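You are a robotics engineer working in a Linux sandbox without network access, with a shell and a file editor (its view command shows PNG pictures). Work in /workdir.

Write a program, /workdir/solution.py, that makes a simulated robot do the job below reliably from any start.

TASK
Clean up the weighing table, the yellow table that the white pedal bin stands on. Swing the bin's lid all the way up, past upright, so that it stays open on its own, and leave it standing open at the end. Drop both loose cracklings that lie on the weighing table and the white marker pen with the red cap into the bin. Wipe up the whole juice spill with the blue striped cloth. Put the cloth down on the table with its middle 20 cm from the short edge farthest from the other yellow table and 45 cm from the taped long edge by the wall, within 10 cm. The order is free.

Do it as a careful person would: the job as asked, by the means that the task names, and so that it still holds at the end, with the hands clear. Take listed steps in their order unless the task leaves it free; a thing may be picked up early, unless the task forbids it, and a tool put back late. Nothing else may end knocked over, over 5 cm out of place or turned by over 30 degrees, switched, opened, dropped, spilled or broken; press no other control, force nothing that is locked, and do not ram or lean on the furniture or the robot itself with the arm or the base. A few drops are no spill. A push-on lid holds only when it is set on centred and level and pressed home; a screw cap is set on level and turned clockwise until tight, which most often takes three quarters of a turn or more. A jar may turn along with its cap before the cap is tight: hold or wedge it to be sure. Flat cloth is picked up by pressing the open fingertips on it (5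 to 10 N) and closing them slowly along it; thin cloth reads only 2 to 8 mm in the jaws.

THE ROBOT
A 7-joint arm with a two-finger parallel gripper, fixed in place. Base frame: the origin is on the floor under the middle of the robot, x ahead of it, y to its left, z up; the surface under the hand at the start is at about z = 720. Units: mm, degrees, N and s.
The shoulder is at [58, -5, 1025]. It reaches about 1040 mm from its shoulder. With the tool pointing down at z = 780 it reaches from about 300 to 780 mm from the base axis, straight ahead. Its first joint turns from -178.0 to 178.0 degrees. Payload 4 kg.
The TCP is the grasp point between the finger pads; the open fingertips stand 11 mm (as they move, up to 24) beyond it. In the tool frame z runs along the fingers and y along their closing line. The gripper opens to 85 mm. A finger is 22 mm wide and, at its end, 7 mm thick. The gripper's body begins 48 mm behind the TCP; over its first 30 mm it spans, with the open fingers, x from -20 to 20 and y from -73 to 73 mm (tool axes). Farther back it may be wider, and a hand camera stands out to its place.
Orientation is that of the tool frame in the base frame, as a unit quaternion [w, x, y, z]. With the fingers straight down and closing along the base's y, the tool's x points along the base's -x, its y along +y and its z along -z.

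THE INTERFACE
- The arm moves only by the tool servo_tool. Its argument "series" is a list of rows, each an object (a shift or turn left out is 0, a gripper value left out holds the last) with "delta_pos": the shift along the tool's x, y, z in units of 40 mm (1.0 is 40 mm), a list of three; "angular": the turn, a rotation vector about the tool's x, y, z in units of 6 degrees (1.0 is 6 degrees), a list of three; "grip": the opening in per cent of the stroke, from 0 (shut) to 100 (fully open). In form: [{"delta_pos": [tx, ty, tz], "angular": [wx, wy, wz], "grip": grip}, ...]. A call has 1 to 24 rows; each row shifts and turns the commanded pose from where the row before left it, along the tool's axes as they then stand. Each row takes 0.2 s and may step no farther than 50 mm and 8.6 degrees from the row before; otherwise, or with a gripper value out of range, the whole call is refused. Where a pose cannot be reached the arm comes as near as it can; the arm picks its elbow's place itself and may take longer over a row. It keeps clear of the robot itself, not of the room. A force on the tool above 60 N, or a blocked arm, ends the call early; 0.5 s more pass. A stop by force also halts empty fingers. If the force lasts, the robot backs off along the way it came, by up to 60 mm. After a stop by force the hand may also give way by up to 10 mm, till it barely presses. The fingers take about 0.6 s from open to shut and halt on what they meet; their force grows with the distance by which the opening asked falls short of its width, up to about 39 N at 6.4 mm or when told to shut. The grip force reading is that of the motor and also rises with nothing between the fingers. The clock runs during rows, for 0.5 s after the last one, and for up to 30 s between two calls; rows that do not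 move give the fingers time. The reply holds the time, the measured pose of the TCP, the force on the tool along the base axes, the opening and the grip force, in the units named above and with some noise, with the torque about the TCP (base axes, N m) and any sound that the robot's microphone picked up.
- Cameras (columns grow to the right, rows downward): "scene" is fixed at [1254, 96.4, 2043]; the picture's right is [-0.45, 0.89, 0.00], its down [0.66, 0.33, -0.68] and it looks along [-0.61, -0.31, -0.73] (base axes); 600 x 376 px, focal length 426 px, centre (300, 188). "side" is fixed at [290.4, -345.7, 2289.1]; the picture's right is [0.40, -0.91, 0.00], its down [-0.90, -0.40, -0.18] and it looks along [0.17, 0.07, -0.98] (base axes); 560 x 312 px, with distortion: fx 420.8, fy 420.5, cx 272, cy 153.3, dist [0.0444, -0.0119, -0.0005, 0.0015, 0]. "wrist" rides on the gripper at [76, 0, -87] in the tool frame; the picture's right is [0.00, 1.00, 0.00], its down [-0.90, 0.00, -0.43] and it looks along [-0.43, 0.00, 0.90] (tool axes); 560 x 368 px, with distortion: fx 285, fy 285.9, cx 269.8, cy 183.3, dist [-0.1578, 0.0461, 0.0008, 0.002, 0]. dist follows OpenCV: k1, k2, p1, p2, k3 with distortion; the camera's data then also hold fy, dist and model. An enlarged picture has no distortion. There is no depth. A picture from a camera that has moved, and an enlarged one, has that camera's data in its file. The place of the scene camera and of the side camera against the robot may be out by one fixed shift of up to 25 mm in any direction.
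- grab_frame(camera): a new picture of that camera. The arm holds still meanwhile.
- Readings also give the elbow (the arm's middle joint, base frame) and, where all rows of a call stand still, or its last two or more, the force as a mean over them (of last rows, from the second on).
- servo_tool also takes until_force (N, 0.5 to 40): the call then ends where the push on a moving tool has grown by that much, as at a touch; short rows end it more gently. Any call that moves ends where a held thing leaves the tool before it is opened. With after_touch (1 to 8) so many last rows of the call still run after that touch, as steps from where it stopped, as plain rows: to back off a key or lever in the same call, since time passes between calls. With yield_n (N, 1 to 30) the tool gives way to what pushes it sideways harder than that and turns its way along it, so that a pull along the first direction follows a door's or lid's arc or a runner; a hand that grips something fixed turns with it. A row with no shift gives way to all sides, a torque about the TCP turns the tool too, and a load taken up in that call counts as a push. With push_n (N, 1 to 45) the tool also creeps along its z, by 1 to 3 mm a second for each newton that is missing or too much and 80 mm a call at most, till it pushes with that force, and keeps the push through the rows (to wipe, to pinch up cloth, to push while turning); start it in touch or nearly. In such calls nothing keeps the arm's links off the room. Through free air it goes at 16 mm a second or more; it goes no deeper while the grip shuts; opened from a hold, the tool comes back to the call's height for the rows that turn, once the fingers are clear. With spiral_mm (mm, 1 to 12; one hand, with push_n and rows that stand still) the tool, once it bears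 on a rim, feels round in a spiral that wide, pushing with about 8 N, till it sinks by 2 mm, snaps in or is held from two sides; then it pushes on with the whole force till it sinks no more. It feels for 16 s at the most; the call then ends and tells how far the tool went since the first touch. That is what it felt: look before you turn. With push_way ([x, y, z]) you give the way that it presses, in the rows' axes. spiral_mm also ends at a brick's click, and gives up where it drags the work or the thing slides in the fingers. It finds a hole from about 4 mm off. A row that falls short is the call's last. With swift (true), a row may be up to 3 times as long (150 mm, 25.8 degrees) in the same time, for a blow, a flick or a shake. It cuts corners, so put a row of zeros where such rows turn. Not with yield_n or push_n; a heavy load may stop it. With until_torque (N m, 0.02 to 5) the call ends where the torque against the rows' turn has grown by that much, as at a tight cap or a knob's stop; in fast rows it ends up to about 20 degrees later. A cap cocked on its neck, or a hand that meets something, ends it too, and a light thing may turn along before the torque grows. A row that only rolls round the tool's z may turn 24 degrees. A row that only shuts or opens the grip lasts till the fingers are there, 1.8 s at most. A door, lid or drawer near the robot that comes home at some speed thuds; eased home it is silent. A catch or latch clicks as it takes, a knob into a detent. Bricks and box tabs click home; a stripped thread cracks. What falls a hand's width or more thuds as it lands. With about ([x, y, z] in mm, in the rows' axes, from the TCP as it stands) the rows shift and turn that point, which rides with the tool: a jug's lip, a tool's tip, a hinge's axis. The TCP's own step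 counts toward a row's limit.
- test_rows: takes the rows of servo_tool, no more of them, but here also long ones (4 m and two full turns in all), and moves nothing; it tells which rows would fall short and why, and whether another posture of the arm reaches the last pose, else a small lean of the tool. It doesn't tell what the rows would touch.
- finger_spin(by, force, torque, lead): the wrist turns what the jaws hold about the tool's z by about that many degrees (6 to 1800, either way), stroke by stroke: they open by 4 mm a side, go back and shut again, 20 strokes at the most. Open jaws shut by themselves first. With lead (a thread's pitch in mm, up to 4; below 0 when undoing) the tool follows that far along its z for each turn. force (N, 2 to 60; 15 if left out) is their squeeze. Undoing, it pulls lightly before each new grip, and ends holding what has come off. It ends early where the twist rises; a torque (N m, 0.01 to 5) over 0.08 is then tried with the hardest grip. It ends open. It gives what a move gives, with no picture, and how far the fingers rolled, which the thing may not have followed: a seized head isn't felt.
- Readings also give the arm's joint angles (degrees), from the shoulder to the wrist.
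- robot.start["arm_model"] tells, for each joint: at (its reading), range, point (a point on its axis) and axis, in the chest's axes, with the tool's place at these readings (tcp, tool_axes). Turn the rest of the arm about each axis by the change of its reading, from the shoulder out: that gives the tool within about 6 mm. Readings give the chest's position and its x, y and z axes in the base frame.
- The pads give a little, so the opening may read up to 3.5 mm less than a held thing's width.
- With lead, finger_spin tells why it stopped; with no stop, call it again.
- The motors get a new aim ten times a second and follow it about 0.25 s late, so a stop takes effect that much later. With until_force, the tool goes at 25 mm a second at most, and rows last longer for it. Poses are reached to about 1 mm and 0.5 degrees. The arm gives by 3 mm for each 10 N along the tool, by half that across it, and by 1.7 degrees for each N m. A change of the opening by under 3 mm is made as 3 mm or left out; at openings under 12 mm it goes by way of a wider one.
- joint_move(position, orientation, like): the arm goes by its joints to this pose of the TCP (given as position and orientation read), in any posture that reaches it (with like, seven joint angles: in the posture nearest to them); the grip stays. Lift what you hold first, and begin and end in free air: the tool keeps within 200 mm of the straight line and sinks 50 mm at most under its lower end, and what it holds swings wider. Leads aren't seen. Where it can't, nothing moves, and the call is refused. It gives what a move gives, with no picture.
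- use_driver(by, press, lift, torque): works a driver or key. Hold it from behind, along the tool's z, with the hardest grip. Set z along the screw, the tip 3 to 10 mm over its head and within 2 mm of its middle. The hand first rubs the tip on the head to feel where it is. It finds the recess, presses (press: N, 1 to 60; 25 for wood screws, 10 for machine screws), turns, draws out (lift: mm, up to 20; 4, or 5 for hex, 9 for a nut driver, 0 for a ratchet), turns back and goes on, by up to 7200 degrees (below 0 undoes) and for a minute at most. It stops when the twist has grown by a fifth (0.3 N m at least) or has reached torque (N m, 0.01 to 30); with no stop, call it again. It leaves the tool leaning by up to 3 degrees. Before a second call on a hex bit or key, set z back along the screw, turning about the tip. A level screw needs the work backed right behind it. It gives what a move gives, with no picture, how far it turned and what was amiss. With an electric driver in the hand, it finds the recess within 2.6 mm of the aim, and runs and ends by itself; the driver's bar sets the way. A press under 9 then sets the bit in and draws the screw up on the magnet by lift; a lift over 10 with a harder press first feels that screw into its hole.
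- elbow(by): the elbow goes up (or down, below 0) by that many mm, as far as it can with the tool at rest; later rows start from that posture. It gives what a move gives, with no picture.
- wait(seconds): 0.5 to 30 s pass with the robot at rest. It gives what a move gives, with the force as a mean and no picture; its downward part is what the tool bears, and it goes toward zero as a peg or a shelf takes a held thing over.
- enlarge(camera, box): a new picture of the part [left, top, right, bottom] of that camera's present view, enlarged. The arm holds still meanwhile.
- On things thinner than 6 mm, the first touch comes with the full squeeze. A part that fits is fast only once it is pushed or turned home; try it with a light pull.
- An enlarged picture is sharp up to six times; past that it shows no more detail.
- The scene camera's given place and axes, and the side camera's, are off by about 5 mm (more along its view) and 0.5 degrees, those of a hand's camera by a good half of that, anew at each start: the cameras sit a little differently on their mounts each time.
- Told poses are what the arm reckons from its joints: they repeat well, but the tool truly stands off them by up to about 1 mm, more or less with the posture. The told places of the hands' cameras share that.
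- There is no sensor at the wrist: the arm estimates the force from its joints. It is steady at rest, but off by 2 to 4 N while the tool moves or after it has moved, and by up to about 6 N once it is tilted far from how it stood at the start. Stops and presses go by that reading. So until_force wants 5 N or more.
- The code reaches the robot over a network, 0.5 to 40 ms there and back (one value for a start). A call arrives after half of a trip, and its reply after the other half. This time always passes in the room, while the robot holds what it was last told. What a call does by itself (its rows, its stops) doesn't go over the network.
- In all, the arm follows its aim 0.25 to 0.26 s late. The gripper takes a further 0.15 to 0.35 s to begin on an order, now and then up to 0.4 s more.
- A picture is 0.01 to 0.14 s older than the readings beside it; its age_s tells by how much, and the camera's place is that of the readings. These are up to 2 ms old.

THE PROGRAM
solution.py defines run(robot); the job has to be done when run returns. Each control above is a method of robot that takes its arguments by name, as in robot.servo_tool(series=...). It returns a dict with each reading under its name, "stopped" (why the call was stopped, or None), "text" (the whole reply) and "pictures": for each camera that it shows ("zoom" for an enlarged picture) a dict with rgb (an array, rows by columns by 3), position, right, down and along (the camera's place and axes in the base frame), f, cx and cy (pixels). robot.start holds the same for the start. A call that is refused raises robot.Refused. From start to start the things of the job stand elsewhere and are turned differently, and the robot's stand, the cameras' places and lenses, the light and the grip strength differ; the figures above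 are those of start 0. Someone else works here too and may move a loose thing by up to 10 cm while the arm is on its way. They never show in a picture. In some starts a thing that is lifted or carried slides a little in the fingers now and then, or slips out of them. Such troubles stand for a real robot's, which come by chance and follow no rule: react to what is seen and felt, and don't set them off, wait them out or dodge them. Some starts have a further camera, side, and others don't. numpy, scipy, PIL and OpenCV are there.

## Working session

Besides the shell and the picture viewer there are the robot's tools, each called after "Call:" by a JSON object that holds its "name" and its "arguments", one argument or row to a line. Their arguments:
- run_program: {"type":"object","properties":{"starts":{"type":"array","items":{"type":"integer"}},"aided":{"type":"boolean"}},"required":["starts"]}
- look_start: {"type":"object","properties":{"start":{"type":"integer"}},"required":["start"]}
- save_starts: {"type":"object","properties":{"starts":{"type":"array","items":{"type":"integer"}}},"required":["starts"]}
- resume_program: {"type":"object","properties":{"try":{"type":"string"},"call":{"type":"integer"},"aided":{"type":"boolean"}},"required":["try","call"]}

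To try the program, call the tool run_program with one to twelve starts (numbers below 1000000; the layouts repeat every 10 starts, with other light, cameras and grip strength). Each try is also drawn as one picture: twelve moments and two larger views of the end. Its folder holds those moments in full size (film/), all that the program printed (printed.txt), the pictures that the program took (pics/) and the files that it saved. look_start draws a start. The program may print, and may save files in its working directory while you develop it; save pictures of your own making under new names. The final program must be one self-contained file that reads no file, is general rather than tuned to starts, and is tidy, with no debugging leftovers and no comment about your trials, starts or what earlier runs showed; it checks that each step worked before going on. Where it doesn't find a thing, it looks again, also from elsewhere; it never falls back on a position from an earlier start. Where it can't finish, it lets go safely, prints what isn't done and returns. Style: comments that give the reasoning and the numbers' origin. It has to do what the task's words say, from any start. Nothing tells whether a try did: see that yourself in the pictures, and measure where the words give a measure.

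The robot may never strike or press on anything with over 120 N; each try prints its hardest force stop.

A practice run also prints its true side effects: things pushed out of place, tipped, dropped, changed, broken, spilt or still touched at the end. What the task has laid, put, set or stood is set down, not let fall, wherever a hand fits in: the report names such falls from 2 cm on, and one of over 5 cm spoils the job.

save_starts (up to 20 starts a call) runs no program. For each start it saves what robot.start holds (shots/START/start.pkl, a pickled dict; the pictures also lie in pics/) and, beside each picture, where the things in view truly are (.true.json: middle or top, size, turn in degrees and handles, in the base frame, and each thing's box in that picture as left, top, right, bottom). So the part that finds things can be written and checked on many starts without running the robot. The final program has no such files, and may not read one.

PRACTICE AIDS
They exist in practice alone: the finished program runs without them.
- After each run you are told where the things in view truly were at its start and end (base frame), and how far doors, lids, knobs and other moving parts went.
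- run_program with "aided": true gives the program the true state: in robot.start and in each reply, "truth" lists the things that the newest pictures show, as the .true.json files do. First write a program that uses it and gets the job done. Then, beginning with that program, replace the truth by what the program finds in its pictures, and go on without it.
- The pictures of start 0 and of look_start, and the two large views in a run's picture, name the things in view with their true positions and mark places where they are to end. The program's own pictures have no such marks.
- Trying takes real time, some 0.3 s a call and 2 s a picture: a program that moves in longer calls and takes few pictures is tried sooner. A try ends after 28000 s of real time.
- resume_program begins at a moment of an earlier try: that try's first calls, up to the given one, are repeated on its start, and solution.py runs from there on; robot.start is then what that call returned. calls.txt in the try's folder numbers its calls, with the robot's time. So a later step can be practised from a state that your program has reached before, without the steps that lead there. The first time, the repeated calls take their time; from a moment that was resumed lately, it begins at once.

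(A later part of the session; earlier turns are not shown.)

```bash
cd /workdir && sed -n 1,420p src/d_job.py
```

```text
# ---------------------------------------------------------------- the job

OVER_BIN = RIM_Z - TABLE_Z + 85.0  # a gap that clears the rim even if the pen swings down by half its length
REACH = 900.0  # from the shoulder; beyond it the hand would lean too far to grasp things off the table


class Job:
    """The steps, and what has been found and done so far."""

    def __init__(self, robot):
        self.robot = robot
        self.arm = Arm(robot)
        self.survey_views = []
        self.table = self.bin = self.goal = self.puddle = None
        self.lid_open = False
        self.hints = {CRACKLING: [], MARKER: []}  # places that are worth a close look
        self.binned = {CRACKLING: 0, MARKER: 0}
        self.misses = []  # the place and the closing line of each grasp that failed
        self.vain_searches = 0
        self.cloth_place = None
        self.cloth_hang = None  # how far it hangs below the fingers while it is held
        self.cloth_set_down = False
        self.wet = np.empty((0, 3))  # all the points where juice has been seen
        self.wipe_way = self.clutter = None
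        self.clean_passes = 0

    def attempt(self, what, step, tries):
        """Do a step, and again from a free hand if it fails. Tell whether it was done."""
        for _ in range(tries):
            try:
                step()
                return True
            except (Failure, self.robot.Refused) as reason:
                print(f"{what}: {reason}")
                self.let_go()
        return False

    def let_go(self):
        """Set down whatever is in the hand where it cannot slide off the table, and get clear."""
        arm = self.arm
        try:
            if self.table is not None and arm.opening > 1.5 and arm.reply["grasp_force"] > 5.0:
                place = self.table.nearest(arm.tips, CLOTH_SIDE / 2 if self.cloth_hang else MARKER_LENGTH / 2)
                if self.bin.clearance(place) < 120.0:
                    place = self.lift_place()
                self.travel(arm.pose_over(place, max(arm.tips[2] - TABLE_Z, self.cloth_hang or 40.0)))
                self.travel(arm.pose_over(place, 40.0), step=20.0)
                arm.shift(-UP * 38.0, step=4.0, until_force=7.0)
                arm.grip(60.0)
            if arm.tips[2] < TABLE_Z + 100.0:
                arm.shift(UP * 100.0, step=20.0)
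        except (Failure, self.robot.Refused) as reason:
            print(f"getting clear: {reason}")
        self.cloth_hang = None

    # -- moving and looking

    def room(self, poses, opening=STROKE):
        """The hand's least distance from the bin in these poses."""
        outline = hand_outline(opening)
        return self.bin.clearance(np.array([position + outline @ axes.T for position, axes in poses])).min()

    def travel(self, goal, **options):
        """Go to a pose: directly, else by a curve away from the bin, else over the
        bin, else between it and the base."""
        arm = self.arm
        if arm.reply["grasp_force"] < 5.0:
            arm.raise_elbow()
        start = (arm.position, arm.axes)
        direct = arm.arc(start, goal)
        position, axes = direct[(len(direct) - 1) // 2]
        aside = position + level(heading_of(position - self.bin.middle)) * 70.0
        curve, over, inside = [(aside, axes)] if arm.reaches(aside, axes) else [], [], []
        for position, axes in (start, goal):
            bearing, height = arm.bearing(position), max(position[2], TABLE_Z + OVER_BIN + 25.0)
            over.append((arm.polar(bearing, min(arm.radius(position), 500.0), height), axes))
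            inside.append((arm.polar(bearing, 330.0, max(position[2], TABLE_Z + 100.0)), tool_axes(bearing, 0.0)))
        routes = []
        for by_way_of in ([], curve, over, inside):
            stops = [start, *by_way_of, goal]
            routes.append([pose for leg in zip(stops, stops[1:]) for pose in arm.arc(*leg)])
        enough = min(self.room([start, goal]) - 3.0, 35.0)
        route = max(routes, key=lambda route: min(self.room(route), max(enough, 20.0)))
        if self.room(route) < min(self.room([start]), 0.0):
            raise OutOfReach("the bin is in the way")
        arm.move(route, **options)

    def look_at(self, place):
        """A wide picture round a place on the table, from above the bin's height."""
        arm = self.arm
        radius = np.clip(arm.radius(place) - 60.0, 340.0, 500.0)
        # The camera is then 550 mm up and 45 mm farther out, and looks back by 25
        # degrees; the place is to show 12 degrees off its axis, away from the fingers.
        lean = max(13.0 + np.degrees(np.arctan2(arm.radius(place) - radius - 45.0, 550.0)), 0.0)
        self.travel((arm.polar(arm.bearing(place), radius, TABLE_Z + 450.0), tool_axes(arm.bearing(place), lean)),
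                    opening=STROKE)
        return arm.look()

    def places_to_search(self):
        """Places that cover the part of the table in reach, the nearest to the hand first."""
        table = self.table
        places = [table.point(along, across)
                  for along in np.linspace(table.ends[0] + 130.0, table.ends[1] - 130.0, 5)
                  for across in np.linspace(table.sides[0] + 110.0, table.sides[1] - 130.0, 3)]
        return sorted((place for place in places if self.arm.radius(place) < REACH and self.bin.clearance(place) > 0),
                      key=lambda place: level_distance(place, self.arm.position))

    def unwind(self):
        """Leaning far out can turn the wrist over, which leaves its joints little
        range. Turning it back swings the hand, so that is done far from the bin."""
        if abs(self.arm.reply["joint angles"][4]) > 110.0:
            self.look_at(max(self.places_to_search(), key=self.bin.clearance))
            self.arm.square_up(self.arm.position, self.arm.axes)

    # -- the survey

    def survey(self):
        """Find the table and the bin, and note where the loose things seem to be."""
        arm = self.arm
        fixed = [View(self.robot.grab_frame(camera=name)["pictures"][name])
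                 for name in ("scene", "side") if name in self.robot.start["pictures"]]
        grid = Grid(arm.shoulder, 950.0, 10.0)
        cover = yellow_cover(fixed + [arm.look()] + self.survey_views, grid)
        bearings = [60.0, 0.0, -60.0]
        if cover is not None:
            bearings = np.percentile([arm.bearing(point) for point in grid.points[cover]], [90, 55, 20])
        for bearing in sorted(bearings, key=lambda value: abs(value - arm.bearing(arm.position))):
            # Both poses are 200 mm above the bin: one sees the near side of the table, one the far side.
            for radius, z, lean in ((400.0, RIM_Z + 225.0, 15.0), (450.0, RIM_Z + 265.0, 40.0)):
                arm.square_up(arm.polar(bearing, radius, z), tool_axes(bearing, lean))
                self.survey_views.append(arm.look())
        views = self.survey_views
        self.table = Table(views + fixed)
        middle = spot_bin(views + fixed, self.table)
        if middle is None:
            raise Failure("the bin was not found")
        self.bin = Bin(middle, -level(arm.bearing(middle)))

        grid = Grid(self.table.point(self.table.ends.mean(), self.table.sides.mean()), 750.0, 2.0)
        for kind, hints in self.hints.items():
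            sightings = [sighting for view in views for sighting in find_things(kind, view, grid, self.table)]
            for sighting in sorted(sightings, key=lambda sighting: -sighting.score):
                if all(level_distance(sighting.place, hint) > kind.width for hint in hints):
                    hints.append(sighting.place)
        cloths = [cloth for view in views if (cloth := find_cloth(view, grid, self.table)) is not None]
        if cloths:
            self.cloth_place = grid.points[max(cloths, key=np.sum)].mean(axis=0)
        puddle = find_puddle(views, grid, self.table)
        if puddle is not None:
            self.wet = grid.points[puddle]
            self.puddle = self.wet.mean(axis=0)

    def find_goal(self):
        """Work out the cloth's goal, looking past the table's ends for the other table if need be."""
        arm, table = self.arm, self.table
        ends = sorted((table.point(end, table.sides.mean()) for end in table.ends), key=arm.radius)
        self.goal = table.cloth_goal(self.survey_views)
        while self.goal is None:
            if not ends:
                raise Failure("the other yellow table was not seen")
            bearing = arm.bearing(ends.pop())
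            arm.square_up(arm.polar(bearing, 480.0, RIM_Z + 265.0), tool_axes(bearing, 52.0))
            self.goal = table.cloth_goal([arm.look()])

    def calibrate(self):
        """Measure how far the hand camera is off its stated place.

        The error turns with the hand, so between two looks half a turn apart the
        puddle, which nobody can move, seems to shift by twice the error.
        """
        if self.puddle is None:
            self.locate_puddle()
        grid = Grid(self.puddle, 120.0, 0.75)
        places = []
        for roll in (90.0, -90.0):
            self.travel(self.arm.pose_over(self.puddle, 130.0, roll), opening=STROKE)
            puddle = find_puddle([self.arm.look()], grid, self.table)
            if puddle is None:
                raise Failure("the puddle did not show from close by")
            places.append(grid.points[puddle].mean(axis=0))
        error = (places[1] - places[0]) / 2
        if np.linalg.norm(error) > 12.0:
            raise Failure("the two looks at the puddle disagree")
        self.arm.camera_error += self.arm.axes.T @ error

    # -- the lid

    def measure_bin(self):
        """Find the lid's middle and its tab from above."""
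        arm, middle = self.arm, self.bin.middle
        views = []
        # The lid's outline is true only from straight above; the second look is
        # from nearer the robot, which shifts the background behind the tab.
        for back, lean in ((105.0, 33.0), (190.0, 40.0)):
            bearing = arm.bearing(middle)
            self.travel((arm.polar(bearing, arm.radius(middle) - back, HINGE_Z + 205.0), tool_axes(bearing, lean)),
                        opening=STROKE)
            views.append(arm.look())
        middle = fit_lid(views[0], middle)
        front = None if middle is None else find_tab(views, middle)
        if front is None:
            self.survey_views = []
            self.survey()
            raise Failure("the lid or its tab did not show from above")
        self.bin = Bin(middle, front)

    def lid_pose(self, angle, radius, below):
        """The shut fingertips' upper corner `radius` from the hinge and `below` the lid's underside.

        The fingers point 42 degrees forward at first, as more would fold the arm
        up, and rise with the lid so that the wrist stays in reach.
        """
        to_tab, outward = self.bin.lid_axes(angle)
        corner = self.bin.hinge + to_tab * radius - outward * below
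        bearing = self.arm.bearing(corner)
        heading = bearing + np.clip(wrapped(heading_of(-self.bin.front) - bearing), -15.0, 15.0)
        axes = tool_axes(heading, 42.0 + 0.28 * max(angle, 0.0))
        return corner - axes @ [11.0, 0.0, tip_reach(0.0)], axes

    def open_lid(self):
        """Hook the shut fingertips under the tab and take it round the hinge."""
        arm = self.arm
        self.measure_bin()
        edge = 2 * BIN_RADIUS
        position, axes = self.lid_pose(0.0, edge + 70.0, 28.0)
        arm.square_up(position + UP * 150.0, axes)
        arm.move([(position, axes)], step=25.0, opening=0.0)
        if not self.bin.tab_in_place(arm.look()):
            arm.shift(UP * 150.0)
            raise Failure("the tab is no longer where it was seen")
        # The corner stays 8 mm off the bin's wall until it is above the rim, then
        # goes in under the lid. The lid is top-heavy from about 85 degrees and
        # settles by itself; pushing it against its stop would rock the bin.
        touched = arm.move([self.lid_pose(0.0, edge + 8.0, 28.0)], step=5.0, until_force=7.0)
        if touched:
            arm.move([(position, axes), (position + UP * 150.0, axes)])
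            raise Failure("the fingers met something in front of the tab")
        angles = np.r_[np.arange(0.0, 84.0, 3.5), np.linspace(84.0, LID_STOP - 1.5, 7)]
        arm.move([self.lid_pose(angle, np.interp(angle, [4.0, 25.0], [edge + 8.0, edge - 5.0]), 0.0)
                  for angle in angles], step=17.0)
        arm.wait(1.0)
        self.check_lid()

    def check_lid(self):
        """Stand back and see that the lid stays open without the hand."""
        arm, middle = self.arm, self.bin.middle
        pose = (arm.polar(arm.bearing(middle), arm.radius(middle) - 170.0, RIM_Z + 220.0),
                tool_axes(arm.bearing(middle), 52.0))
        if self.room([(arm.position, arm.axes)]) < 35.0:
            arm.move([pose], step=25.0)
        else:
            self.travel(pose)
        arm.wait(1.0)
        self.lid_open = self.bin.stands_open(arm.look())
        if not self.lid_open:
            raise Failure("the lid does not stand open")

    # -- the cracklings and the marker

    def hand_choices(self, place, gaps, heading, opening=STROKE):
        """Tool axes with which the hand can come straight down on a place, clear of
        the bin, its camera towards the heading.

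        Where it has to lean, it may do so about its closing line, which keeps the
        fingertips level, or straight from the base, or towards the bin.
        """
        bearing = self.arm.bearing(place)
        if abs(wrapped(heading - bearing)) > 135.0:  # the last joint's range, with a margin
            return
        for towards in (heading, bearing, heading_of(self.bin.middle - place)):
            for lean in LEANS:
                axes = tool_axes(towards, lean, towards - heading)
                poses = [(tcp_over(place, axes, 0.0, gap), axes) for gap in gaps]
                if all(self.arm.reaches(*pose) for pose in poses) and self.room(poses, opening) > 10.0:
                    yield axes
                    break

    def upright_hand(self, place, gaps):
        """The most upright of the choices, rolled no more than it has to be."""
        choices = [axes for roll in (0.0, 45.0, -45.0, 90.0, -90.0)
                   for axes in self.hand_choices(place, gaps, self.arm.bearing(place) + roll)]
        if not choices:
            raise OutOfReach("the hand cannot get at the place")
        return min(choices, key=lambda axes: round(axes[2, 2], 2))

    def look_closely(self, kind, place):
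        """The thing of this kind nearest to a place, as far off as someone may have
        moved it: the picture, the thing's long axis and the points that it covers."""
        if self.arm.radius(place) > REACH:
            return None
        try:
            axes = self.upright_hand(place, [150.0])
        except OutOfReach:
            return None
        self.travel((tcp_over(place, axes, 0.0, 150.0), axes), opening=STROKE)
        view = self.arm.look()
        sightings = find_things(kind, view, Grid(place, 210.0, 1.0), self.table)
        # Against juice or film a crackling can make a clearer spot from afar than from here.
        if kind is CRACKLING and all(level_distance(sighting.place, place) > kind.width for sighting in sightings):
            sightings.append(Sighting(place, None, 0.0))
        for sighting in sorted(sightings, key=lambda sighting: level_distance(sighting.place, place)):
            if sum(level_distance(missed, sighting.place) < 30.0 for missed, _ in self.misses) >= 4:
                continue  # it must not use up the tries of the other things
            outline = marker_outline(sighting) if kind is MARKER else crackling_outline(view, sighting.place)
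            if outline is not None:
                return view, sighting.axis, outline
        return None

    def search(self, kind):
        """Look closely where such a thing was last seen, or else all over the table."""
        hints, places = self.hints[kind], self.places_to_search()
        while hints or places:
            if hints:
                place = hints.pop(0)
                found = self.look_closely(kind, place)
                if found and level_distance(found[2].mean(axis=0), place) > 40.0:  # too oblique to measure
                    found = self.look_closely(kind, found[2].mean(axis=0))
                if found:
                    return found
            else:
                place = places.pop(0)
                seen = find_things(kind, self.look_at(place), Grid(place, 330.0, 1.5), self.table)
                hints.extend(sighting.place for sighting in seen[:3])
        return None

    def plan_grasp(self, kind, view, axis, outline):
        """The tool axes and the place for the fingers that leave them the most room
        from the table's rim and from other things, and give the surest hold."""
        middle = outline.mean(axis=0)
        grid = Grid(middle, 90.0, 1.0)
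        top = view.from_above(grid)
        if kind is MARKER:
            headings, slides = heading_of(axis) + np.array([0.0, 180.0]), np.arange(-48.0, 49.0, 12.0)
        else:
            headings, slides = heading_of(self.table.across) + np.arange(0.0, 360.0, 6.0), np.arange(-6.0, 7.0, 3.0)
        own = grid.distance_to(grid.mask_of(outline)) < 6.0
        # The wooden border is flat and harmless, but on the robot's side it has a raised rim.
        flat_border = ((self.table.inset(grid.points) < TABLE_BORDER) & ~top.red & (top.r < 0.8 * top.light)
                       & (grid.points @ self.table.across > self.table.sides[0] + TABLE_BORDER))
        by_bin = self.bin.clearance(grid.points) < 15.0  # kept clear of by its measured shape
        taken = grid.opened(top.shown & ~top.yellow & ~own & ~flat_border & ~by_bin, 5.0)
        free = grid.distance_to(taken) - 2.0 * np.minimum(grid.distance_to(~taken), 8.0)
        pads = np.array([[x, side * (kind.opening / 2 + y), 0.0]
                         for x in (-11.0, 0.0, 11.0) for y in (-2.0, 8.0) for side in (-1, 1)])

        def merit(choice):
            axes, offset = choice
            room = np.minimum(grid.sample(free, middle + offset + pads @ axes.T), 7.0)
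            # A leaning pad that ends high above the table misses the thing's widest
            # part, and a crackling gripped from corner to corner rolls out.
            pad_height = 11.0 * abs(axes[2, 0]) - offset @ axes[:, 0] * axes[2, 0] + kind.opening * abs(axes[2, 1])
            width = np.mean([np.ptp(outline @ level(heading_of(axes[:, 1]) + skew)) for skew in (-10.0, 0.0, 10.0)])
            facing_out = axes[:, 0] @ level(self.arm.bearing(middle))
            failed_before = sum((closing @ axes[:, 1]) ** 4 for missed, closing in self.misses
                                if level_distance(missed, middle + offset) < 10.0)
            # A grip far from the thing's middle is a last resort.
            off_middle = 0.2 * np.linalg.norm(offset) + 3.0 * max(np.linalg.norm(offset) - slides.max() / 2, 0.0)
            return (room.min() + room.mean() - 6.0 * pad_height - 1.5 * width + 0.5 * facing_out
                    - 8.0 * failed_before - off_middle)

        choices = [(axes, offset) for heading in headings for offset in np.outer(slides, level(heading))
                   for axes in self.hand_choices(middle + offset, [0.0, 60.0], heading, kind.opening)]
        if not choices:
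            self.misses.append((middle, np.zeros(3)))
            raise OutOfReach("the hand cannot get at it")
        axes, offset = max(choices, key=merit)
        return axes, middle + offset

    def pick(self, kind, view, axis, outline):
        arm = self.arm
        axes, place = self.plan_grasp(kind, view, axis, outline)
        self.hints[kind].insert(0, place)
        self.travel((tcp_over(place, axes, 0.0, 70.0), axes))
        arm.move([(tcp_over(place, axes, kind.opening, kind.height + 8.0), axes)], step=15.0, opening=kind.opening)
        # A last look, in case someone has moved it meanwhile.
        grid = Grid(place, 80.0, 1.0)
        top = arm.look().from_above(grid, TABLE_Z + kind.height / 2)
        own = grid.mask_of(outline) & top.shown
        if (own & top.yellow).sum() > 0.6 * own.sum():
            raise Failure("it is no longer where it was seen")
        self.misses.append((place, axes[:, 1]))  # until the thing is up
        arm.touch_down(kind.height + 18.0)
        # The cloth and the pouches are 3 mm thick; more means that a finger sits on something.
        surface = arm.position[2] - tcp_over(place, axes, arm.opening, 0.0)[2]
        if surface > 6.0:
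            raise Failure("a finger came down on top of something")
        # The tips reach farther as they close. They are to end right on the bare
        # table, but clear of a cloth or pouch, which they might nip.
        around = ((level_distance(grid.points, place) < kind.opening / 2 + 7.0) & top.shown & ~own
                  & (self.bin.clearance(grid.points) > 15.0))
        bare = (around & top.warm).sum() > 0.6 * around.sum()
        arm.move([(tcp_over(place, axes, kind.width - 3.0, 0.0 if bare else surface + 0.3), axes)])
        arm.grip(kind.width + 4.0)
        if not arm.squeeze(FIRM_GRIP):
            arm.grip(kind.opening)
            raise Failure("the fingers did not close on it")
        if self.bin.clearance(place) < 45.0:
            # Leaning pads get a poor hold. Drawn out along the table first, it can
            # be taken with an upright hand if it drops.
            arm.shift(level(heading_of(place - self.bin.middle)) * 45.0, step=7.0)
        arm.shift(UP * 45.0, step=12.0)
        self.require_hold()
        self.misses.pop()

    def require_hold(self):
        """A thing that has shifted in the fingers is gripped afresh."""
        if not self.arm.squeeze(LOOSE_GRIP):
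            raise Failure("it slipped out of the fingers")

    def lift_place(self):
        """Where to rise beside the bin: far from the edges, so that a thing that
        slips from up there stays on the table."""
        ring = [self.bin.middle + level(angle) * (BIN_RADIUS + 140.0) for angle in range(0, 360, 10)]
        limit = max(580.0, min(self.arm.radius(place) for place in ring))
        return max((place for place in ring if self.arm.radius(place) <= limit), key=self.table.inset)

    def carry_to_bin(self):
        """Carry low over the table, rise only beside the bin, and go over its mouth."""
        arm, beside = self.arm, self.lift_place()
```

```bash
cd /workdir && sed -n 420,680p src/d_job.py
```

```text
        arm, beside = self.arm, self.lift_place()
        for place, gap in ((beside, 50.0), (beside, OVER_BIN), (self.bin.middle, OVER_BIN)):
            self.travel(arm.pose_over(place, gap), step=28.0)
            self.require_hold()

    def one_more_in_bin(self, kind):
        self.travel(self.arm.pose_over(self.bin.middle, OVER_BIN), opening=STROKE)
        return count_in_bin(kind, self.arm.look(), self.bin.middle) > self.binned[kind]

    def drop_in(self, kind):
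        arm = self.arm
        if not self.bin.mouth_is_dark(arm.look()):
            raise Failure("the bin's open mouth is not under the hand")
        above = (arm.position, arm.axes)
        arm.shift(UP * (RIM_Z - 10.0 - arm.tips[2]), step=25.0)
        arm.grip(65.0, step=20.0)
        heard = "thud" in arm.reply["text"]
        arm.move([above], opening=STROKE)
        if not heard and not self.one_more_in_bin(kind):
            raise Failure("it was neither heard to land nor seen in the bin")

    def bin_one(self, kind):
        """Get one more thing of this kind into the bin."""
        hints = self.hints[kind]
        if hints and self.bin.clearance(hints[0]) < 30.0 and self.one_more_in_bin(kind):
            hints.pop(0)  # it slipped out of the fingers over the mouth
        elif found := self.search(kind):
            self.pick(kind, *found)
            try:
                self.carry_to_bin()
                self.drop_in(kind)
            finally:
                hints[0] = at_height(self.arm.tips, TABLE_Z)
            hints.pop(0)
        elif not self.one_more_in_bin(kind):
            self.vain_searches += 1
            raise Failure("it was found neither on the table nor in the bin")
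        self.binned[kind] += 1

    def bin_all(self):
        """A thing that fails waits its turn again: another may have been in the fingers' way."""
        waiting = [kind for kind, count in self.binned.items() for _ in range(kind.count - count)]
        self.misses, self.vain_searches = [], 0
        for _ in range(16):
            if not (waiting and self.lid_open):
                return
            kind = waiting.pop(0)
            if not self.attempt(kind.name, lambda: self.bin_one(kind), 1) and self.vain_searches < 3:
                waiting.append(kind)
            self.attempt("posture", self.unwind, 1)

    # -- the cloth and the juice

    def locate_puddle(self):
        """Look for the puddle; return the picture that shows it."""
        for place in ([] if self.puddle is None else [self.puddle]) + self.places_to_search():
            view, grid = self.look_at(place), Grid(place, 400.0, 2.0)
            puddle = find_puddle([view], grid, self.table)
            if puddle is not None:
                self.puddle = grid.points[puddle].mean(axis=0)
                # What was seen of it before counts too, as the cloth may have been moved over a part.
                self.wet = np.vstack([self.wet[level_distance(self.wet, self.puddle) < 100.0], grid.points[puddle]])
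                return view
        raise Failure("the juice was not found")

    def locate_cloth(self):
        """Look for the cloth until it lies in the middle of the view; return a grid and its cells."""
        places = ([] if self.cloth_place is None else [self.cloth_place]) + self.places_to_search()
        for _ in range(len(places) + 2):
            if not places:
                break
            place = places.pop(0)
            grid = Grid(place, 400.0, 2.0)
            cloth = find_cloth(self.look_at(place), grid, self.table)
            if cloth is not None:
                self.cloth_place = grid.points[cloth].mean(axis=0)
                if level_distance(self.cloth_place, place) < 60.0:
                    return grid, cloth
                places.insert(0, self.cloth_place)
        raise Failure("the cloth was not found")

    def pinch_cloth(self, grid, cloth):
        """Pinch the cloth by its middle, from where it hangs shortest; return that spot."""
        arm = self.arm
        # Beyond 650 mm the hand could not press straight down.
        merit = grid.distance_to(~cloth) - 0.2 * level_distance(grid.points, self.cloth_place)
        merit = np.minimum(merit, np.maximum(merit - 2.0 * (arm.radius(grid.points) - 650.0), 50.0))
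        spot = grid.points[cloth][np.argmax(merit[cloth])]
        axes = self.upright_hand(spot, [0.0, 100.0])
        self.travel((tcp_over(spot, axes, STROKE, 100.0), axes))
        top = arm.look().from_above(grid)
        now, before = cloth_mask(top, grid) & (self.table.inset(grid.points) > 0), cloth & top.shown
        if (now & before).sum() < 0.65 * (now | before).sum():
            raise Failure("the cloth is no longer where it was seen")
        arm.move([(tcp_over(spot, axes, STROKE, 25.0), axes)], step=20.0)
        arm.touch_down(35.0)
        self.cloth_set_down = False
        arm.grip(0.0, step=5.0, push_n=7.0)
        self.require_cloth()
        return spot

    def take_cloth(self):
        arm = self.arm
        grid, cloth = self.locate_cloth()
        spot = self.pinch_cloth(grid, cloth)
        # Lying open, it will hang as far as its farthest corner; of a heap that is not known.
        lies_open = grid.area(cloth) > 0.75 * CLOTH_SIDE ** 2
        hang = level_distance(grid.points[cloth], spot).max() if lies_open else CLOTH_SIDE
        arm.move([arm.pose_over(spot, hang)], step=18.0)
        self.require_cloth()
        self.cloth_hang = hang

    def require_cloth(self):
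        self.cloth_place = at_height(self.arm.tips, TABLE_Z)
        if self.arm.opening < 1.5:
            raise Failure("the cloth is not in the fingers")

    def behind_puddle(self, way):
        """Where the cloth is lowered and lifted: about half its side short of the juice."""
        return self.puddle + way * (((self.wet - self.puddle) @ way).min() - 145.0)

    def plan_wipe(self):
        """Choose the way in which to work across the puddle.

        The cloth would catch a pouch and carry it off. Trailed behind the fingers
        it reaches 200 mm back and 100 mm to either side, but only 25 mm ahead.
        """
        view = self.locate_puddle()
        grid = Grid(self.puddle, 400.0, 2.0)
        clutter = find_clutter([view], grid, self.table)
        clutter |= find_clutter(self.survey_views, grid, self.table) & ~view.from_above(grid).shown
        self.clutter = grid.points[clutter]
        cost = 30.0 * np.exp(-grid.distance_to(clutter) / 12.0) + (self.table.inset(grid.points) < 0)

        def swept_cost(way):
            side = np.cross(UP, way)
            ahead, beside = grid.points @ way, grid.points @ side
            return cost[(ahead > (self.wet @ way).min() - 200.0) & (ahead < (self.wet @ way).max() + 35.0)
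                        & (beside > (self.wet @ side).min() - 100.0) & (beside < (self.wet @ side).max() + 100.0)].sum()

        ways = [level(heading) for heading in range(0, 360, 5)]
        self.wipe_way = min((way for way in ways if self.table.inset(self.behind_puddle(way)) > TABLE_BORDER),
                            key=swept_cost)

    def wipe_once(self):
        """Lay the cloth down trailing, press it to and fro across the wet place
        while advancing, then slide it back and lift it."""
        arm, way = self.arm, self.wipe_way
        side = np.cross(UP, way)
        ahead, beside = (self.wet - self.puddle) @ way, (self.wet - self.puddle) @ side
        # The cloth begins behind the leading finger, so the strokes go on 12 mm
        # past the juice, but end 40 mm short of anything that lies there.
        in_lane = np.abs((self.clutter - self.puddle) @ side) < np.abs(beside).max() + 100.0
        obstacles = (self.clutter[in_lane] - self.puddle) @ way
        last = np.clip(obstacles[obstacles > 0].min(initial=np.inf) - 40.0, ahead.max() - 5.0, ahead.max() + 12.0)
        # The fingertips press a strip 22 mm wide, so strokes 16 mm apart overlap.
        lines = np.linspace(ahead.min(), last, int((last - ahead.min()) / 16.0) + 2)
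        corners = [self.puddle + way * line + side * end for i, line in enumerate(lines)
                   for end in (beside.min(), beside.max())[::(-1) ** i]]
        behind = self.behind_puddle(way)
        lean = max((arm.least_lean(corner, 0.0) for corner in corners), key=abs)
        roll = (arm.bearing(self.puddle) - heading_of(side) + 90.0) % 180.0 - 90.0  # the jaws close along the way
        axes = tool_axes(arm.bearing(self.puddle), lean, roll)

        def pose(place, gap):
            return tcp_over(place, axes, 0.0, gap), axes

        if self.room([pose(place, 0.0) for place in [behind, *corners]], 0.0) < 10.0:
            raise OutOfReach("the bin is in the way")
        self.travel(pose(behind, self.cloth_hang), step=22.0)
        arm.move([pose(behind, 150.0), pose(self.puddle + way * ahead.min(), 18.0)], step=20.0)
        arm.touch_down(28.0)
        gap = arm.position[2] - pose(self.puddle, 0.0)[0][2]
        arm.move([pose(corner, gap) for corner in corners], step=17.0, push_n=7.0)
        # Its stiff folds swing forward as it rises, so it stays down until it is well away.
        arm.move([pose(corners[-1] - way * 10.0, gap + 6.0), pose(behind, gap + 8.0), pose(behind, self.cloth_hang)],
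                 step=20.0)
        self.require_cloth()

    def juice_left(self):
        """The points of juice that show round the wiped place, with the cloth held aside."""
        grid = Grid(self.puddle, level_distance(self.wet, self.puddle).max() + 45.0, 0.7)
        region = ((grid.distance_to(grid.mask_of(self.wet)) < 45.0)
                  & (grid.distance_to(grid.mask_of(self.clutter)) > 25.0)
                  & (self.table.inset(grid.points) > TABLE_BORDER))
        return grid.points[find_wet(self.arm.look_enlarged(grid.points[region]), grid) & region]

    def wipe(self):
        """Wipe until no juice shows, and once more for the film that is too thin to see."""
        if self.wipe_way is None:
            self.plan_wipe()
        self.take_cloth()
        for _ in range(7):
            self.wipe_once()
            left = self.juice_left()
            self.wet = np.vstack([self.wet, left])
            self.clean_passes = 0 if len(left) else self.clean_passes + 1
            if self.clean_passes == 2:
                return
        raise Failure("juice still shows on the table")

    def set_cloth_down(self, place):
        arm = self.arm
        arm.move([arm.pose_over(place, 30.0)], step=15.0)
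        arm.shift(-UP * 22.0, step=4.0, until_force=7.0)
        self.require_cloth()
        arm.grip(70.0, step=12.0)
        self.cloth_hang, self.cloth_set_down = None, True
        arm.shift(UP * 150.0, step=15.0)

    def put_cloth_down(self):
        """Lower the hanging cloth straight onto the goal, so that it heaps up round
        the fingers. If it sinks to one side, take hold of the heap and move it over."""
        arm = self.arm
        if self.goal is None:
            raise Failure("its place is unknown")
        if self.cloth_hang is None and not self.cloth_set_down:
            self.take_cloth()
        if self.cloth_hang is not None:
            self.travel(arm.pose_over(self.goal, self.cloth_hang), step=22.0)
            self.set_cloth_down(self.goal)
        for _ in range(4):
            grid, cloth = self.locate_cloth()
            miss = self.goal - self.cloth_place
            if np.linalg.norm(miss) < GOAL_TOLERANCE:
                return
            spot = self.pinch_cloth(grid, cloth)
            arm.move([arm.pose_over(spot, 40.0)], step=15.0)
            self.set_cloth_down(spot + miss + unit(miss) * 20.0)  # its folds draw out before it follows
        raise Failure("the cloth does not come to lie in its place")

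    def do(self):
        """Do what can be done, and return what is left undone."""
        if not self.attempt("survey", self.survey, 2):
            return ["the whole job, as the table or the bin was not found"]
        self.attempt("cloth's goal", self.find_goal, 1)
        self.attempt("hand camera", self.calibrate, 2)
        self.attempt("lid", self.open_lid, 3)
        self.bin_all()
        undone = [] if self.attempt("wiping", self.wipe, 6) else ["the juice is not wiped up"]
        placed = self.attempt("cloth", self.put_cloth_down, 4)
        self.bin_all()  # what is still missing may have lain under the cloth or in the juice
        undone += [f"{kind.count - count} {kind.name} not in the bin"
                   for kind, count in self.binned.items() if count < kind.count]
        if not self.attempt("lid", self.check_lid, 1):
            undone.append("the lid does not stand open")
        if not (placed and self.attempt("cloth", self.put_cloth_down, 2)):
            undone.append("the cloth is not in its place")
        return undone


def run(robot):
    undone = Job(robot).do()
    print("Not done: " + "; ".join(undone) if undone else "Done.")
```

```bash
cd /workdir && cat src/b_see.py
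```

```text
# ---------------------------------------------------------------- the table

def yellow_cover(views, grid):
    """The yellow surface nearest the robot, or None."""
    tops = [view.from_above(grid) for view in views]
    yellow = grid.opened(share([top.yellow for top in tops], tops) > 0.3, 25.0)
    parts = grid.blobs(grid.closed(yellow, 60.0), 200.0 ** 2)
    return min(parts, key=lambda part: level_distance(grid.points[part], 0).min(), default=None)


class Table:
    """The table's rectangle. `along` runs along its long edges and `across` from
    the robot's side to the opposite one, which is the taped side by the wall."""

    def __init__(self, views):
        grid = Grid((0, 0), 1600.0, 5.0)
        cover = yellow_cover(views, grid)
        if cover is None:
            raise Failure("the yellow table was not found")
        # The table's edge is where cover and wood end in most of the pictures; wood
        # farther from the cover than the border is wide belongs to something else.
        tops = [view.from_above(grid) for view in views]
        warm = share([top.warm for top in tops], tops) > 0.5
        points = grid.points[warm & (grid.distance_to(cover) < TABLE_BORDER)]
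        _, size, angle = cv2.minAreaRect(points[:, :2].astype(np.float32))
        across = level(angle if size[0] < size[1] else angle + 90.0)
        self.across = across * np.sign(across @ points.mean(axis=0))
        self.along = np.cross(UP, self.across)
        self.ends = self._edges(points @ self.along, points @ self.across)
        self.sides = self._edges(points @ self.across, points @ self.along)

    @staticmethod
    def _edges(values, sideways):
        """Two opposite edges, each a median over 25 mm strips, so that things
        that hide or overhang a part of an edge do not count."""
        strips = (sideways // 25.0).astype(int)
        spans = [(values[strips == i].min(), values[strips == i].max()) for i in np.unique(strips)]
        lows, highs = np.transpose(spans)
        return np.array([np.percentile(lows, 20), np.percentile(highs, 80)])

    def point(self, along, across):
        return at_height(self.along * along + self.across * across, TABLE_Z)

    def inset(self, points):
        """How far the points lie inside the nearest edge (below 0: outside)."""
        along, across = points @ self.along, points @ self.across
        return np.minimum(np.minimum(along - self.ends[0], self.ends[1] - along),
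                          np.minimum(across - self.sides[0], self.sides[1] - across))

    def nearest(self, point, inset):
        """The nearest place that lies at least this far inside all edges."""
        return self.point(np.clip(point @ self.along, self.ends[0] + inset, self.ends[1] - inset),
                          np.clip(point @ self.across, self.sides[0] + inset, self.sides[1] - inset))

    def cloth_goal(self, views):
        """Where the cloth is to end, or None if the views miss the other table."""
        grid = Grid(self.point(self.ends.mean(), self.sides.mean()), 2000.0, 10.0)
        yellow = np.any([view.from_above(grid).yellow for view in views], axis=0)
        others = grid.blobs(grid.opened(yellow & (self.inset(grid.points) < -100.0), 50.0), 150.0 ** 2)
        if not others:
            return None
        other = grid.points[others[0]].mean(axis=0) @ self.along
        far_end = self.ends[np.argmax(np.abs(self.ends - other))]
        return self.point(far_end + np.sign(other - far_end) * GOAL_FROM_SHORT_EDGE,
                          self.sides[1] - GOAL_FROM_TAPED_EDGE)


# ---------------------------------------------------------------- the bin

def spot_bin(views, table):
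    """Roughly where the bin stands: at the lid's height, only the lid itself is
    white from every point of view."""
    grid = Grid(table.point(table.ends.mean(), table.sides.mean()), 800.0, 8.0)
    white = np.ones(grid.points.shape[:2], np.float32)
    seen_by = np.zeros(white.shape, int)
    for view in views:
        top = view.from_above(grid, HINGE_Z + LID_THICKNESS / 3)
        white = np.where(top.shown, np.minimum(white, top.low / view.from_above(grid).light), white)
        seen_by += top.shown
    white[(seen_by < 2) | (table.inset(grid.points) < 0)] = 0
    disc = grid.disc(2 * BIN_RADIUS).astype(np.float32)
    score = cv2.filter2D(white, -1, disc / disc.sum())
    best = np.unravel_index(np.argmax(score), score.shape)
    return grid.points[best] if score[best] > 0.6 else None


def fit_lid(view, guess):
    """The bin's middle from a picture from above, by a circle through the points
    where the lid's white ends; None if they make no circle of the lid's size."""
    rays = np.array([level(angle) for angle in range(0, 360, 3)])
    radii = np.arange(60.0, 190.0, 0.5)
    seen = view.colours(at_height(guess, HINGE_Z + 4.0) + rays[:, None] * radii[:, None])
    fall = -ndimage.gaussian_filter1d(seen.low, 2.0, axis=1, order=1)
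    fall[~ndimage.binary_erosion(seen.shown, np.ones((1, 17)))] = 0
    outline = rays[:, :2] * radii[np.argmax(fall, axis=1), None]
    good = fall.max(axis=1) > 0
    for tolerance in (20.0, 8.0, 4.0, 2.0, 2.0):
        if good.sum() < len(rays) / 2:
            return None
        fit = np.linalg.lstsq(np.c_[2 * outline[good], np.ones(good.sum())],
                              (outline[good] ** 2).sum(axis=1), rcond=None)[0]
        radius = np.sqrt(fit[2] + fit[:2] @ fit[:2])
        good = np.abs(np.linalg.norm(outline - fit[:2], axis=1) - radius) < tolerance
    return at_height(guess[:2] + fit[:2], TABLE_Z) if abs(radius - BIN_RADIUS) < 8.0 else None


def find_tab(views, middle):
    """The direction from the bin's middle to the lid's tab, or None.

    The tab is dark grey in every view. Dark things down on the table shift
    against the lid from view to view, and do not end where the tab would.
    """
    rays = np.array([level(angle) for angle in range(360)])
    radii = BIN_RADIUS + np.arange(5.0, TAB_LENGTH - 6.0)
    ring = at_height(middle, HINGE_Z + 4.0) + rays[:, None] * radii[:, None]
    lid = at_height(middle, HINGE_Z + 20.0) + rays[:, None] * BIN_RADIUS / 2
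    rings = [view.colours(ring) for view in views]
    dark = [seen.shown & ~seen.warm & (seen.high < 0.7 * np.median(view.colours(lid).high))
            for view, seen in zip(views, rings)]
    darkness = (share(dark, rings) > 0.99).mean(axis=1)
    span = int(np.degrees(TAB_WIDTH / radii.mean())) // 2 * 2 + 1
    flank = np.full(6, -0.5 / 12)
    score = ndimage.correlate1d(darkness, np.r_[flank, np.full(span, 1 / span), flank], mode="wrap")
    return rays[np.argmax(score)] if score.max() > 0.6 else None


class Bin:
    """The bin's place, and `front`, the direction from its middle to the tab."""

    def __init__(self, middle, front):
        self.middle, self.front = middle, front
        self.hinge = at_height(middle - front * BIN_RADIUS, HINGE_Z)

    def lid_axes(self, angle):
        """With the lid at this angle: from the hinge to the tab, and out of its top."""
        cos, sin = np.cos(np.radians(angle)), np.sin(np.radians(angle))
        return self.front * cos + UP * sin, UP * cos - self.front * sin

    def clearance(self, points):
        """The points' distance from the bin, its pedal and its lid standing open."""
        body = np.maximum(level_distance(points, self.middle) - BIN_RADIUS, points[..., 2] - RIM_Z)
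        offset = points - self.middle - self.front * BIN_RADIUS
        pedal = np.max([np.abs(offset @ self.front) - PEDAL_LENGTH, points[..., 2] - PEDAL_Z,
                        np.abs(offset @ np.cross(UP, self.front)) - PEDAL_WIDTH / 2], axis=0)
        to_tab, outward = self.lid_axes(LID_STOP)
        offset = points - (self.hinge + to_tab * BIN_RADIUS)
        depth = offset @ outward
        beside = np.linalg.norm(offset - depth[..., None] * outward, axis=-1) - BIN_RADIUS - TAB_LENGTH
        return np.min([body, pedal, np.max([beside, -depth, depth - LID_THICKNESS], axis=0)], axis=0)

    def _patch(self, view, angle, radii, width):
        """The colours on a rectangle in the plane of the lid at this angle, between
        two distances from the hinge; None if the picture shows too little of it."""
        radius, sideways = np.meshgrid(np.linspace(*radii, 13), np.linspace(-width / 2, width / 2, 13))
        patch = view.colours(self.hinge + radius[..., None] * self.lid_axes(angle)[0]
                             + sideways[..., None] * np.cross(UP, self.front))
        return patch if patch.shown.mean() > 0.3 else None

    def tab_in_place(self, view):
        """Seen from in front and above, the dark tab ends against the bin's white wall."""
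        end = 2 * BIN_RADIUS + TAB_LENGTH
        tab = self._patch(view, 0.0, (end - 18.0, end - 8.0), TAB_WIDTH / 2)
        wall = self._patch(view, 0.0, (end + 6.0, end + 16.0), TAB_WIDTH / 2)
        return bool(tab and wall) and np.median(tab.high[tab.shown]) < 0.75 * np.median(wall.low[wall.shown])

    def mouth_is_dark(self, view):
        """Whether the picture looks into the black inside of the bin."""
        mouth = self._patch(view, 0.0, (0.4 * BIN_RADIUS, 1.6 * BIN_RADIUS), 1.2 * BIN_RADIUS)
        return bool(mouth) and np.percentile(mouth.high[mouth.shown], 60) < 0.45 * np.percentile(view.rgb, 99)

    def stands_open(self, view):
        """Whether the picture shows the dark mouth and the white lid upright behind it."""
        lid = self._patch(view, LID_STOP, (0.4 * BIN_RADIUS, 1.6 * BIN_RADIUS), 1.2 * BIN_RADIUS)
        return bool(lid) and lid.grey[lid.shown].mean() > 0.9 and self.mouth_is_dark(view)


# ---------------------------------------------------------------- loose things

def long_parts(image, grid):
    """The image without the bright spots that no 45 mm line fits into."""
    half = int(22.5 / grid.cell)
    ends = [np.rint(level(angle)[:2] * half).astype(int) for angle in range(0, 180, 15)]
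    lines = [cv2.line(np.zeros((2 * half + 1,) * 2, np.uint8), tuple(half - end), tuple(half + end), 1)
             for end in ends]
    return np.max([cv2.morphologyEx(image, cv2.MORPH_OPEN, line) for line in lines], axis=0)


def find_cracklings(view, grid, table):
    """Round tan spots of a crackling's size. The juice, the wooden border and
    the pouches' clear flaps are tan too, but longer.

    A crackling in the juice or at the edge of a shadow stands out only faintly.
    So do knots in the border and corners of clear film, but they are bluer: the
    bluer a spot is, the more clearly it has to stand out.
    """
    top = view.from_above(grid, TABLE_Z + CRACKLING.height / 2)
    tan = cv2.GaussianBlur(top.tan, (0, 0), 1.2 / grid.cell)
    contrast = cv2.morphologyEx(tan, cv2.MORPH_OPEN, grid.disc(11.0)) - long_parts(tan, grid)
    usable = (table.inset(grid.points) > -10.0) & (grid.distance_to(~top.shown) > CRACKLING.width / 2)
    found = []
    for blob in grid.blobs(contrast > 0.02 * top.light, 120.0):
        peak = contrast[blob].max()
        blob &= contrast > 0.2 * peak
        place = grid.points[blob].mean(axis=0)
        # A disc is four standard deviations wide.
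        narrow, wide = 4 * np.sqrt(np.abs(np.linalg.eigvalsh(np.cov(grid.points[blob][:, :2].T, bias=True))))
        red = max(np.median(top.r[blob]), 1.0)
        clarity = float(peak / red * narrow / CRACKLING.width)  # 0.1 to 0.4 for one that lies in the open
        if (grid.sample(usable, place) and wide < min(39.0, 1.9 * narrow) and np.median(top.redness[blob]) > 0.07
                and clarity > (0.02 if table.inset(place) > TABLE_BORDER else 0.06)
                and 0.25 < np.median(top.b[blob]) / red < 0.44 + 0.6 * clarity):
            found.append(Sighting(place, None, clarity))
    return found


def crackling_outline(view, place):
    """The points that a crackling seen from close by covers, its shaded side
    included; None if what shows there is no bright, tan lump of its size."""
    grid = Grid(place, 32.0, 0.5)
    top = view.from_above(grid, TABLE_Z + CRACKLING.height / 2)
    radius = level_distance(grid.points, place)
    mask = np.select([radius < 6.0, radius < CRACKLING.width / 2 + 1.0, radius < CRACKLING.width / 2 + 9.0],
                     [cv2.GC_FGD, cv2.GC_PR_FGD, cv2.GC_PR_BGD], cv2.GC_BGD).astype(np.uint8)
    cover = top.yellow & (mask == cv2.GC_BGD)
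    if cover.any():  # its shadow has the cover's hue
        mask[(mask != cv2.GC_FGD) & (top.blueness < np.median(top.blueness[cover]) + 0.07)
             & (top.redness < 0.06)] = cv2.GC_BGD
    cv2.grabCut(np.dstack([top.r, top.g, top.b]).astype(np.uint8), mask, None, None, None, 3, cv2.GC_INIT_WITH_MASK)
    inside = grid.blobs(grid.opened(np.isin(mask, (cv2.GC_FGD, cv2.GC_PR_FGD)), 3.0), 0.0)[0]
    widths = [np.ptp(grid.points[inside] @ level(heading)) for heading in range(0, 180, 15)]
    if min(widths) < CRACKLING.width - 11.0 or max(widths) > min(CRACKLING.width + 13.0, 1.7 * min(widths)):
        return None
    # Over its facets the brightness changes by some 2 % a millimetre whichever way
    # one goes; over wood, film and juice by 0.6 % in their smoothest direction.
    core = grid.distance_to(~inside) > 3.0
    slopes = np.gradient(cv2.GaussianBlur(np.log(top.r + 5.0), (0, 0), 1.0 / grid.cell), grid.cell)
    relief = np.sqrt(np.abs(np.linalg.eigvalsh(np.cov([slope[core] for slope in slopes]))[0]))
    bright = np.percentile(top.r[core], 90) > 0.68 * np.percentile(top.r, 90)  # unlike the table's rim
    return grid.points[inside] if relief > 0.009 and bright and (top.warm & ~top.red)[core].mean() > 0.7 else None


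def marker_outline(sighting):
    along, beside = np.meshgrid(np.linspace(-0.5, 0.5, 200) * MARKER_LENGTH, np.linspace(-0.5, 0.5, 30) * MARKER.width)
    return sighting.place + np.outer(along, sighting.axis) + np.outer(beside, np.cross(UP, sighting.axis))


def find_markers(view, grid, table):
    """A red cap and a red tail, the pen's length apart, with white between them."""
    top = view.from_above(grid, TABLE_Z + MARKER.height / 2)
    red = grid.closed(top.red & (table.inset(grid.points) > -MARKER_LENGTH / 2), 7.0)
    patches = [grid.points[blob] for blob in grid.blobs(red, 30.0)[:10]]
    found = []
    for i, cap in enumerate(patches):
        for tail in patches[i + 1:]:
            axis = unit(cap.mean(axis=0) - tail.mean(axis=0))
            start, end = (tail @ axis).min(), (cap @ axis).max()
            if abs(end - start - MARKER_LENGTH) > 20.0:
                continue
            place = cap.mean(axis=0) + axis * ((start + end) / 2 - cap.mean(axis=0) @ axis)
            barrel = place + np.arange(-50.0, 10.0)[:, None] * axis
            white = float(grid.sample(top.grey & (top.low > 0.5 * top.light), barrel).mean())
            if white > 0.4:
                found.append(Sighting(place, axis, white))
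    return found


def find_things(kind, view, grid, table):
    """The things of this kind in the picture, the clearest first."""
    finder = find_markers if kind is MARKER else find_cracklings
    return sorted(finder(view, grid, table), key=lambda sighting: -sighting.score)


def cloth_mask(top, grid):
    """Blue, with the 12 mm white stripes filled in."""
    return grid.closed(grid.opened(top.blue, 6.0), 40.0)


def find_cloth(view, grid, table):
    """The cloth's cells, or None. The blue crates stand off the table."""
    cloth = cloth_mask(view.from_above(grid), grid) & (table.inset(grid.points) > 0)
    return next(iter(grid.blobs(cloth, 70.0 ** 2)), None)


def find_puddle(views, grid, table):
    """The cells of the largest orange-brown patch that is wider than a crackling
    and lies on the cover, or None."""
    tops = [view.from_above(grid) for view in views]
    juice = share([top.warm & ~top.yellow & ~top.red & (top.redness > 0.12) for top in tops], tops) > 0.5
    juice = ndimage.binary_fill_holes(grid.closed(juice & (table.inset(grid.points) > TABLE_BORDER), 7.0))
    cover = share([top.yellow | top.blue for top in tops], tops) > 0.5
    for patch in grid.blobs(grid.opened(juice, CRACKLING.width + 8.0), 30.0 ** 2):
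        if cover[np.abs(grid.distance_to(patch) - 14.0) < 6.0].mean() > 0.6:
            return patch
    return None


def find_wet(view, grid):
    """The cells with juice on them, down to drops 4 mm across.

    Drops are bluer and less green than the cover round them, or else mirror a
    lamp in pure white. Shadows and stains are not bluer, and the cover's pale
    specks and sheen are not less green.
    """
    top = view.from_above(grid)
    clean = top.yellow.astype(np.float32)

    def around(image):
        sigma = 15.0 / grid.cell
        return cv2.GaussianBlur(image * clean, (0, 0), sigma) / (cv2.GaussianBlur(clean, (0, 0), sigma) + 1e-6)

    wet = (top.blueness > around(top.blueness) + 0.1) & ((top.g < 0.95 * around(top.g)) | top.grey)
    # Soaked, the cloth is only a dull blue, and its stripes have the colour of the juice.
    cloth = ndimage.binary_propagation(grid.opened(top.b > 1.15 * top.r, 6.0),
                                       mask=grid.closed(grid.opened(top.shown & ~top.yellow, 4.0), 4.0))
    return grid.opened(grid.closed(wet, 3.0), 4.0) & (grid.distance_to(cloth) > 10.0)


def find_clutter(views, grid, table):
    """The cells of things that the cloth must not touch: whatever lies on the
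    cover and is neither juice nor the cloth itself."""
    tops = [view.from_above(grid) for view in views]
    other = [top.shown & ~top.yellow & ~(top.warm & (top.redness > 0.12))
             & (grid.distance_to(cloth_mask(top, grid)) > 20.0) for top in tops]
    clutter = grid.opened((share(other, tops) > 0.5) & (table.inset(grid.points) > TABLE_BORDER), 12.0)
    return sum(grid.blobs(clutter, 35.0 ** 2), np.zeros_like(clutter))


def count_in_bin(kind, view, middle):
    """How many things of this kind show on the bin's floor, 25 mm up. In its
    shade they are no brighter than the floor, but that is grey."""
    grid = Grid(middle, BIN_RADIUS, 1.0)
    top = view.from_above(grid, TABLE_Z + 25.0 + kind.height / 2)
    r, g, b = (cv2.GaussianBlur(channel, (0, 0), 1.5) for channel in (top.r, top.g, top.b))
    coloured = (level_distance(grid.points, middle) < BIN_RADIUS) & (r - b > np.maximum(0.35 * r, 8.0))
    red = coloured & (r - g > 0.7 * (r - b))
    if kind is MARKER:
        return min(1, len(grid.blobs(grid.opened(red, 7.0), 150.0)))
    # A patch beyond the floor's edge is a reflection in the wall, and two
    # cracklings that touch make one patch of twice the size.
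    return min(kind.count, sum(1 + (grid.area(patch) > 1.2 * kind.width ** 2)
                               for patch in grid.blobs(grid.opened(coloured & ~red, 11.0), 200.0)
                               if level_distance(grid.points[patch].mean(axis=0), middle) < BIN_RADIUS - 12.0))
```

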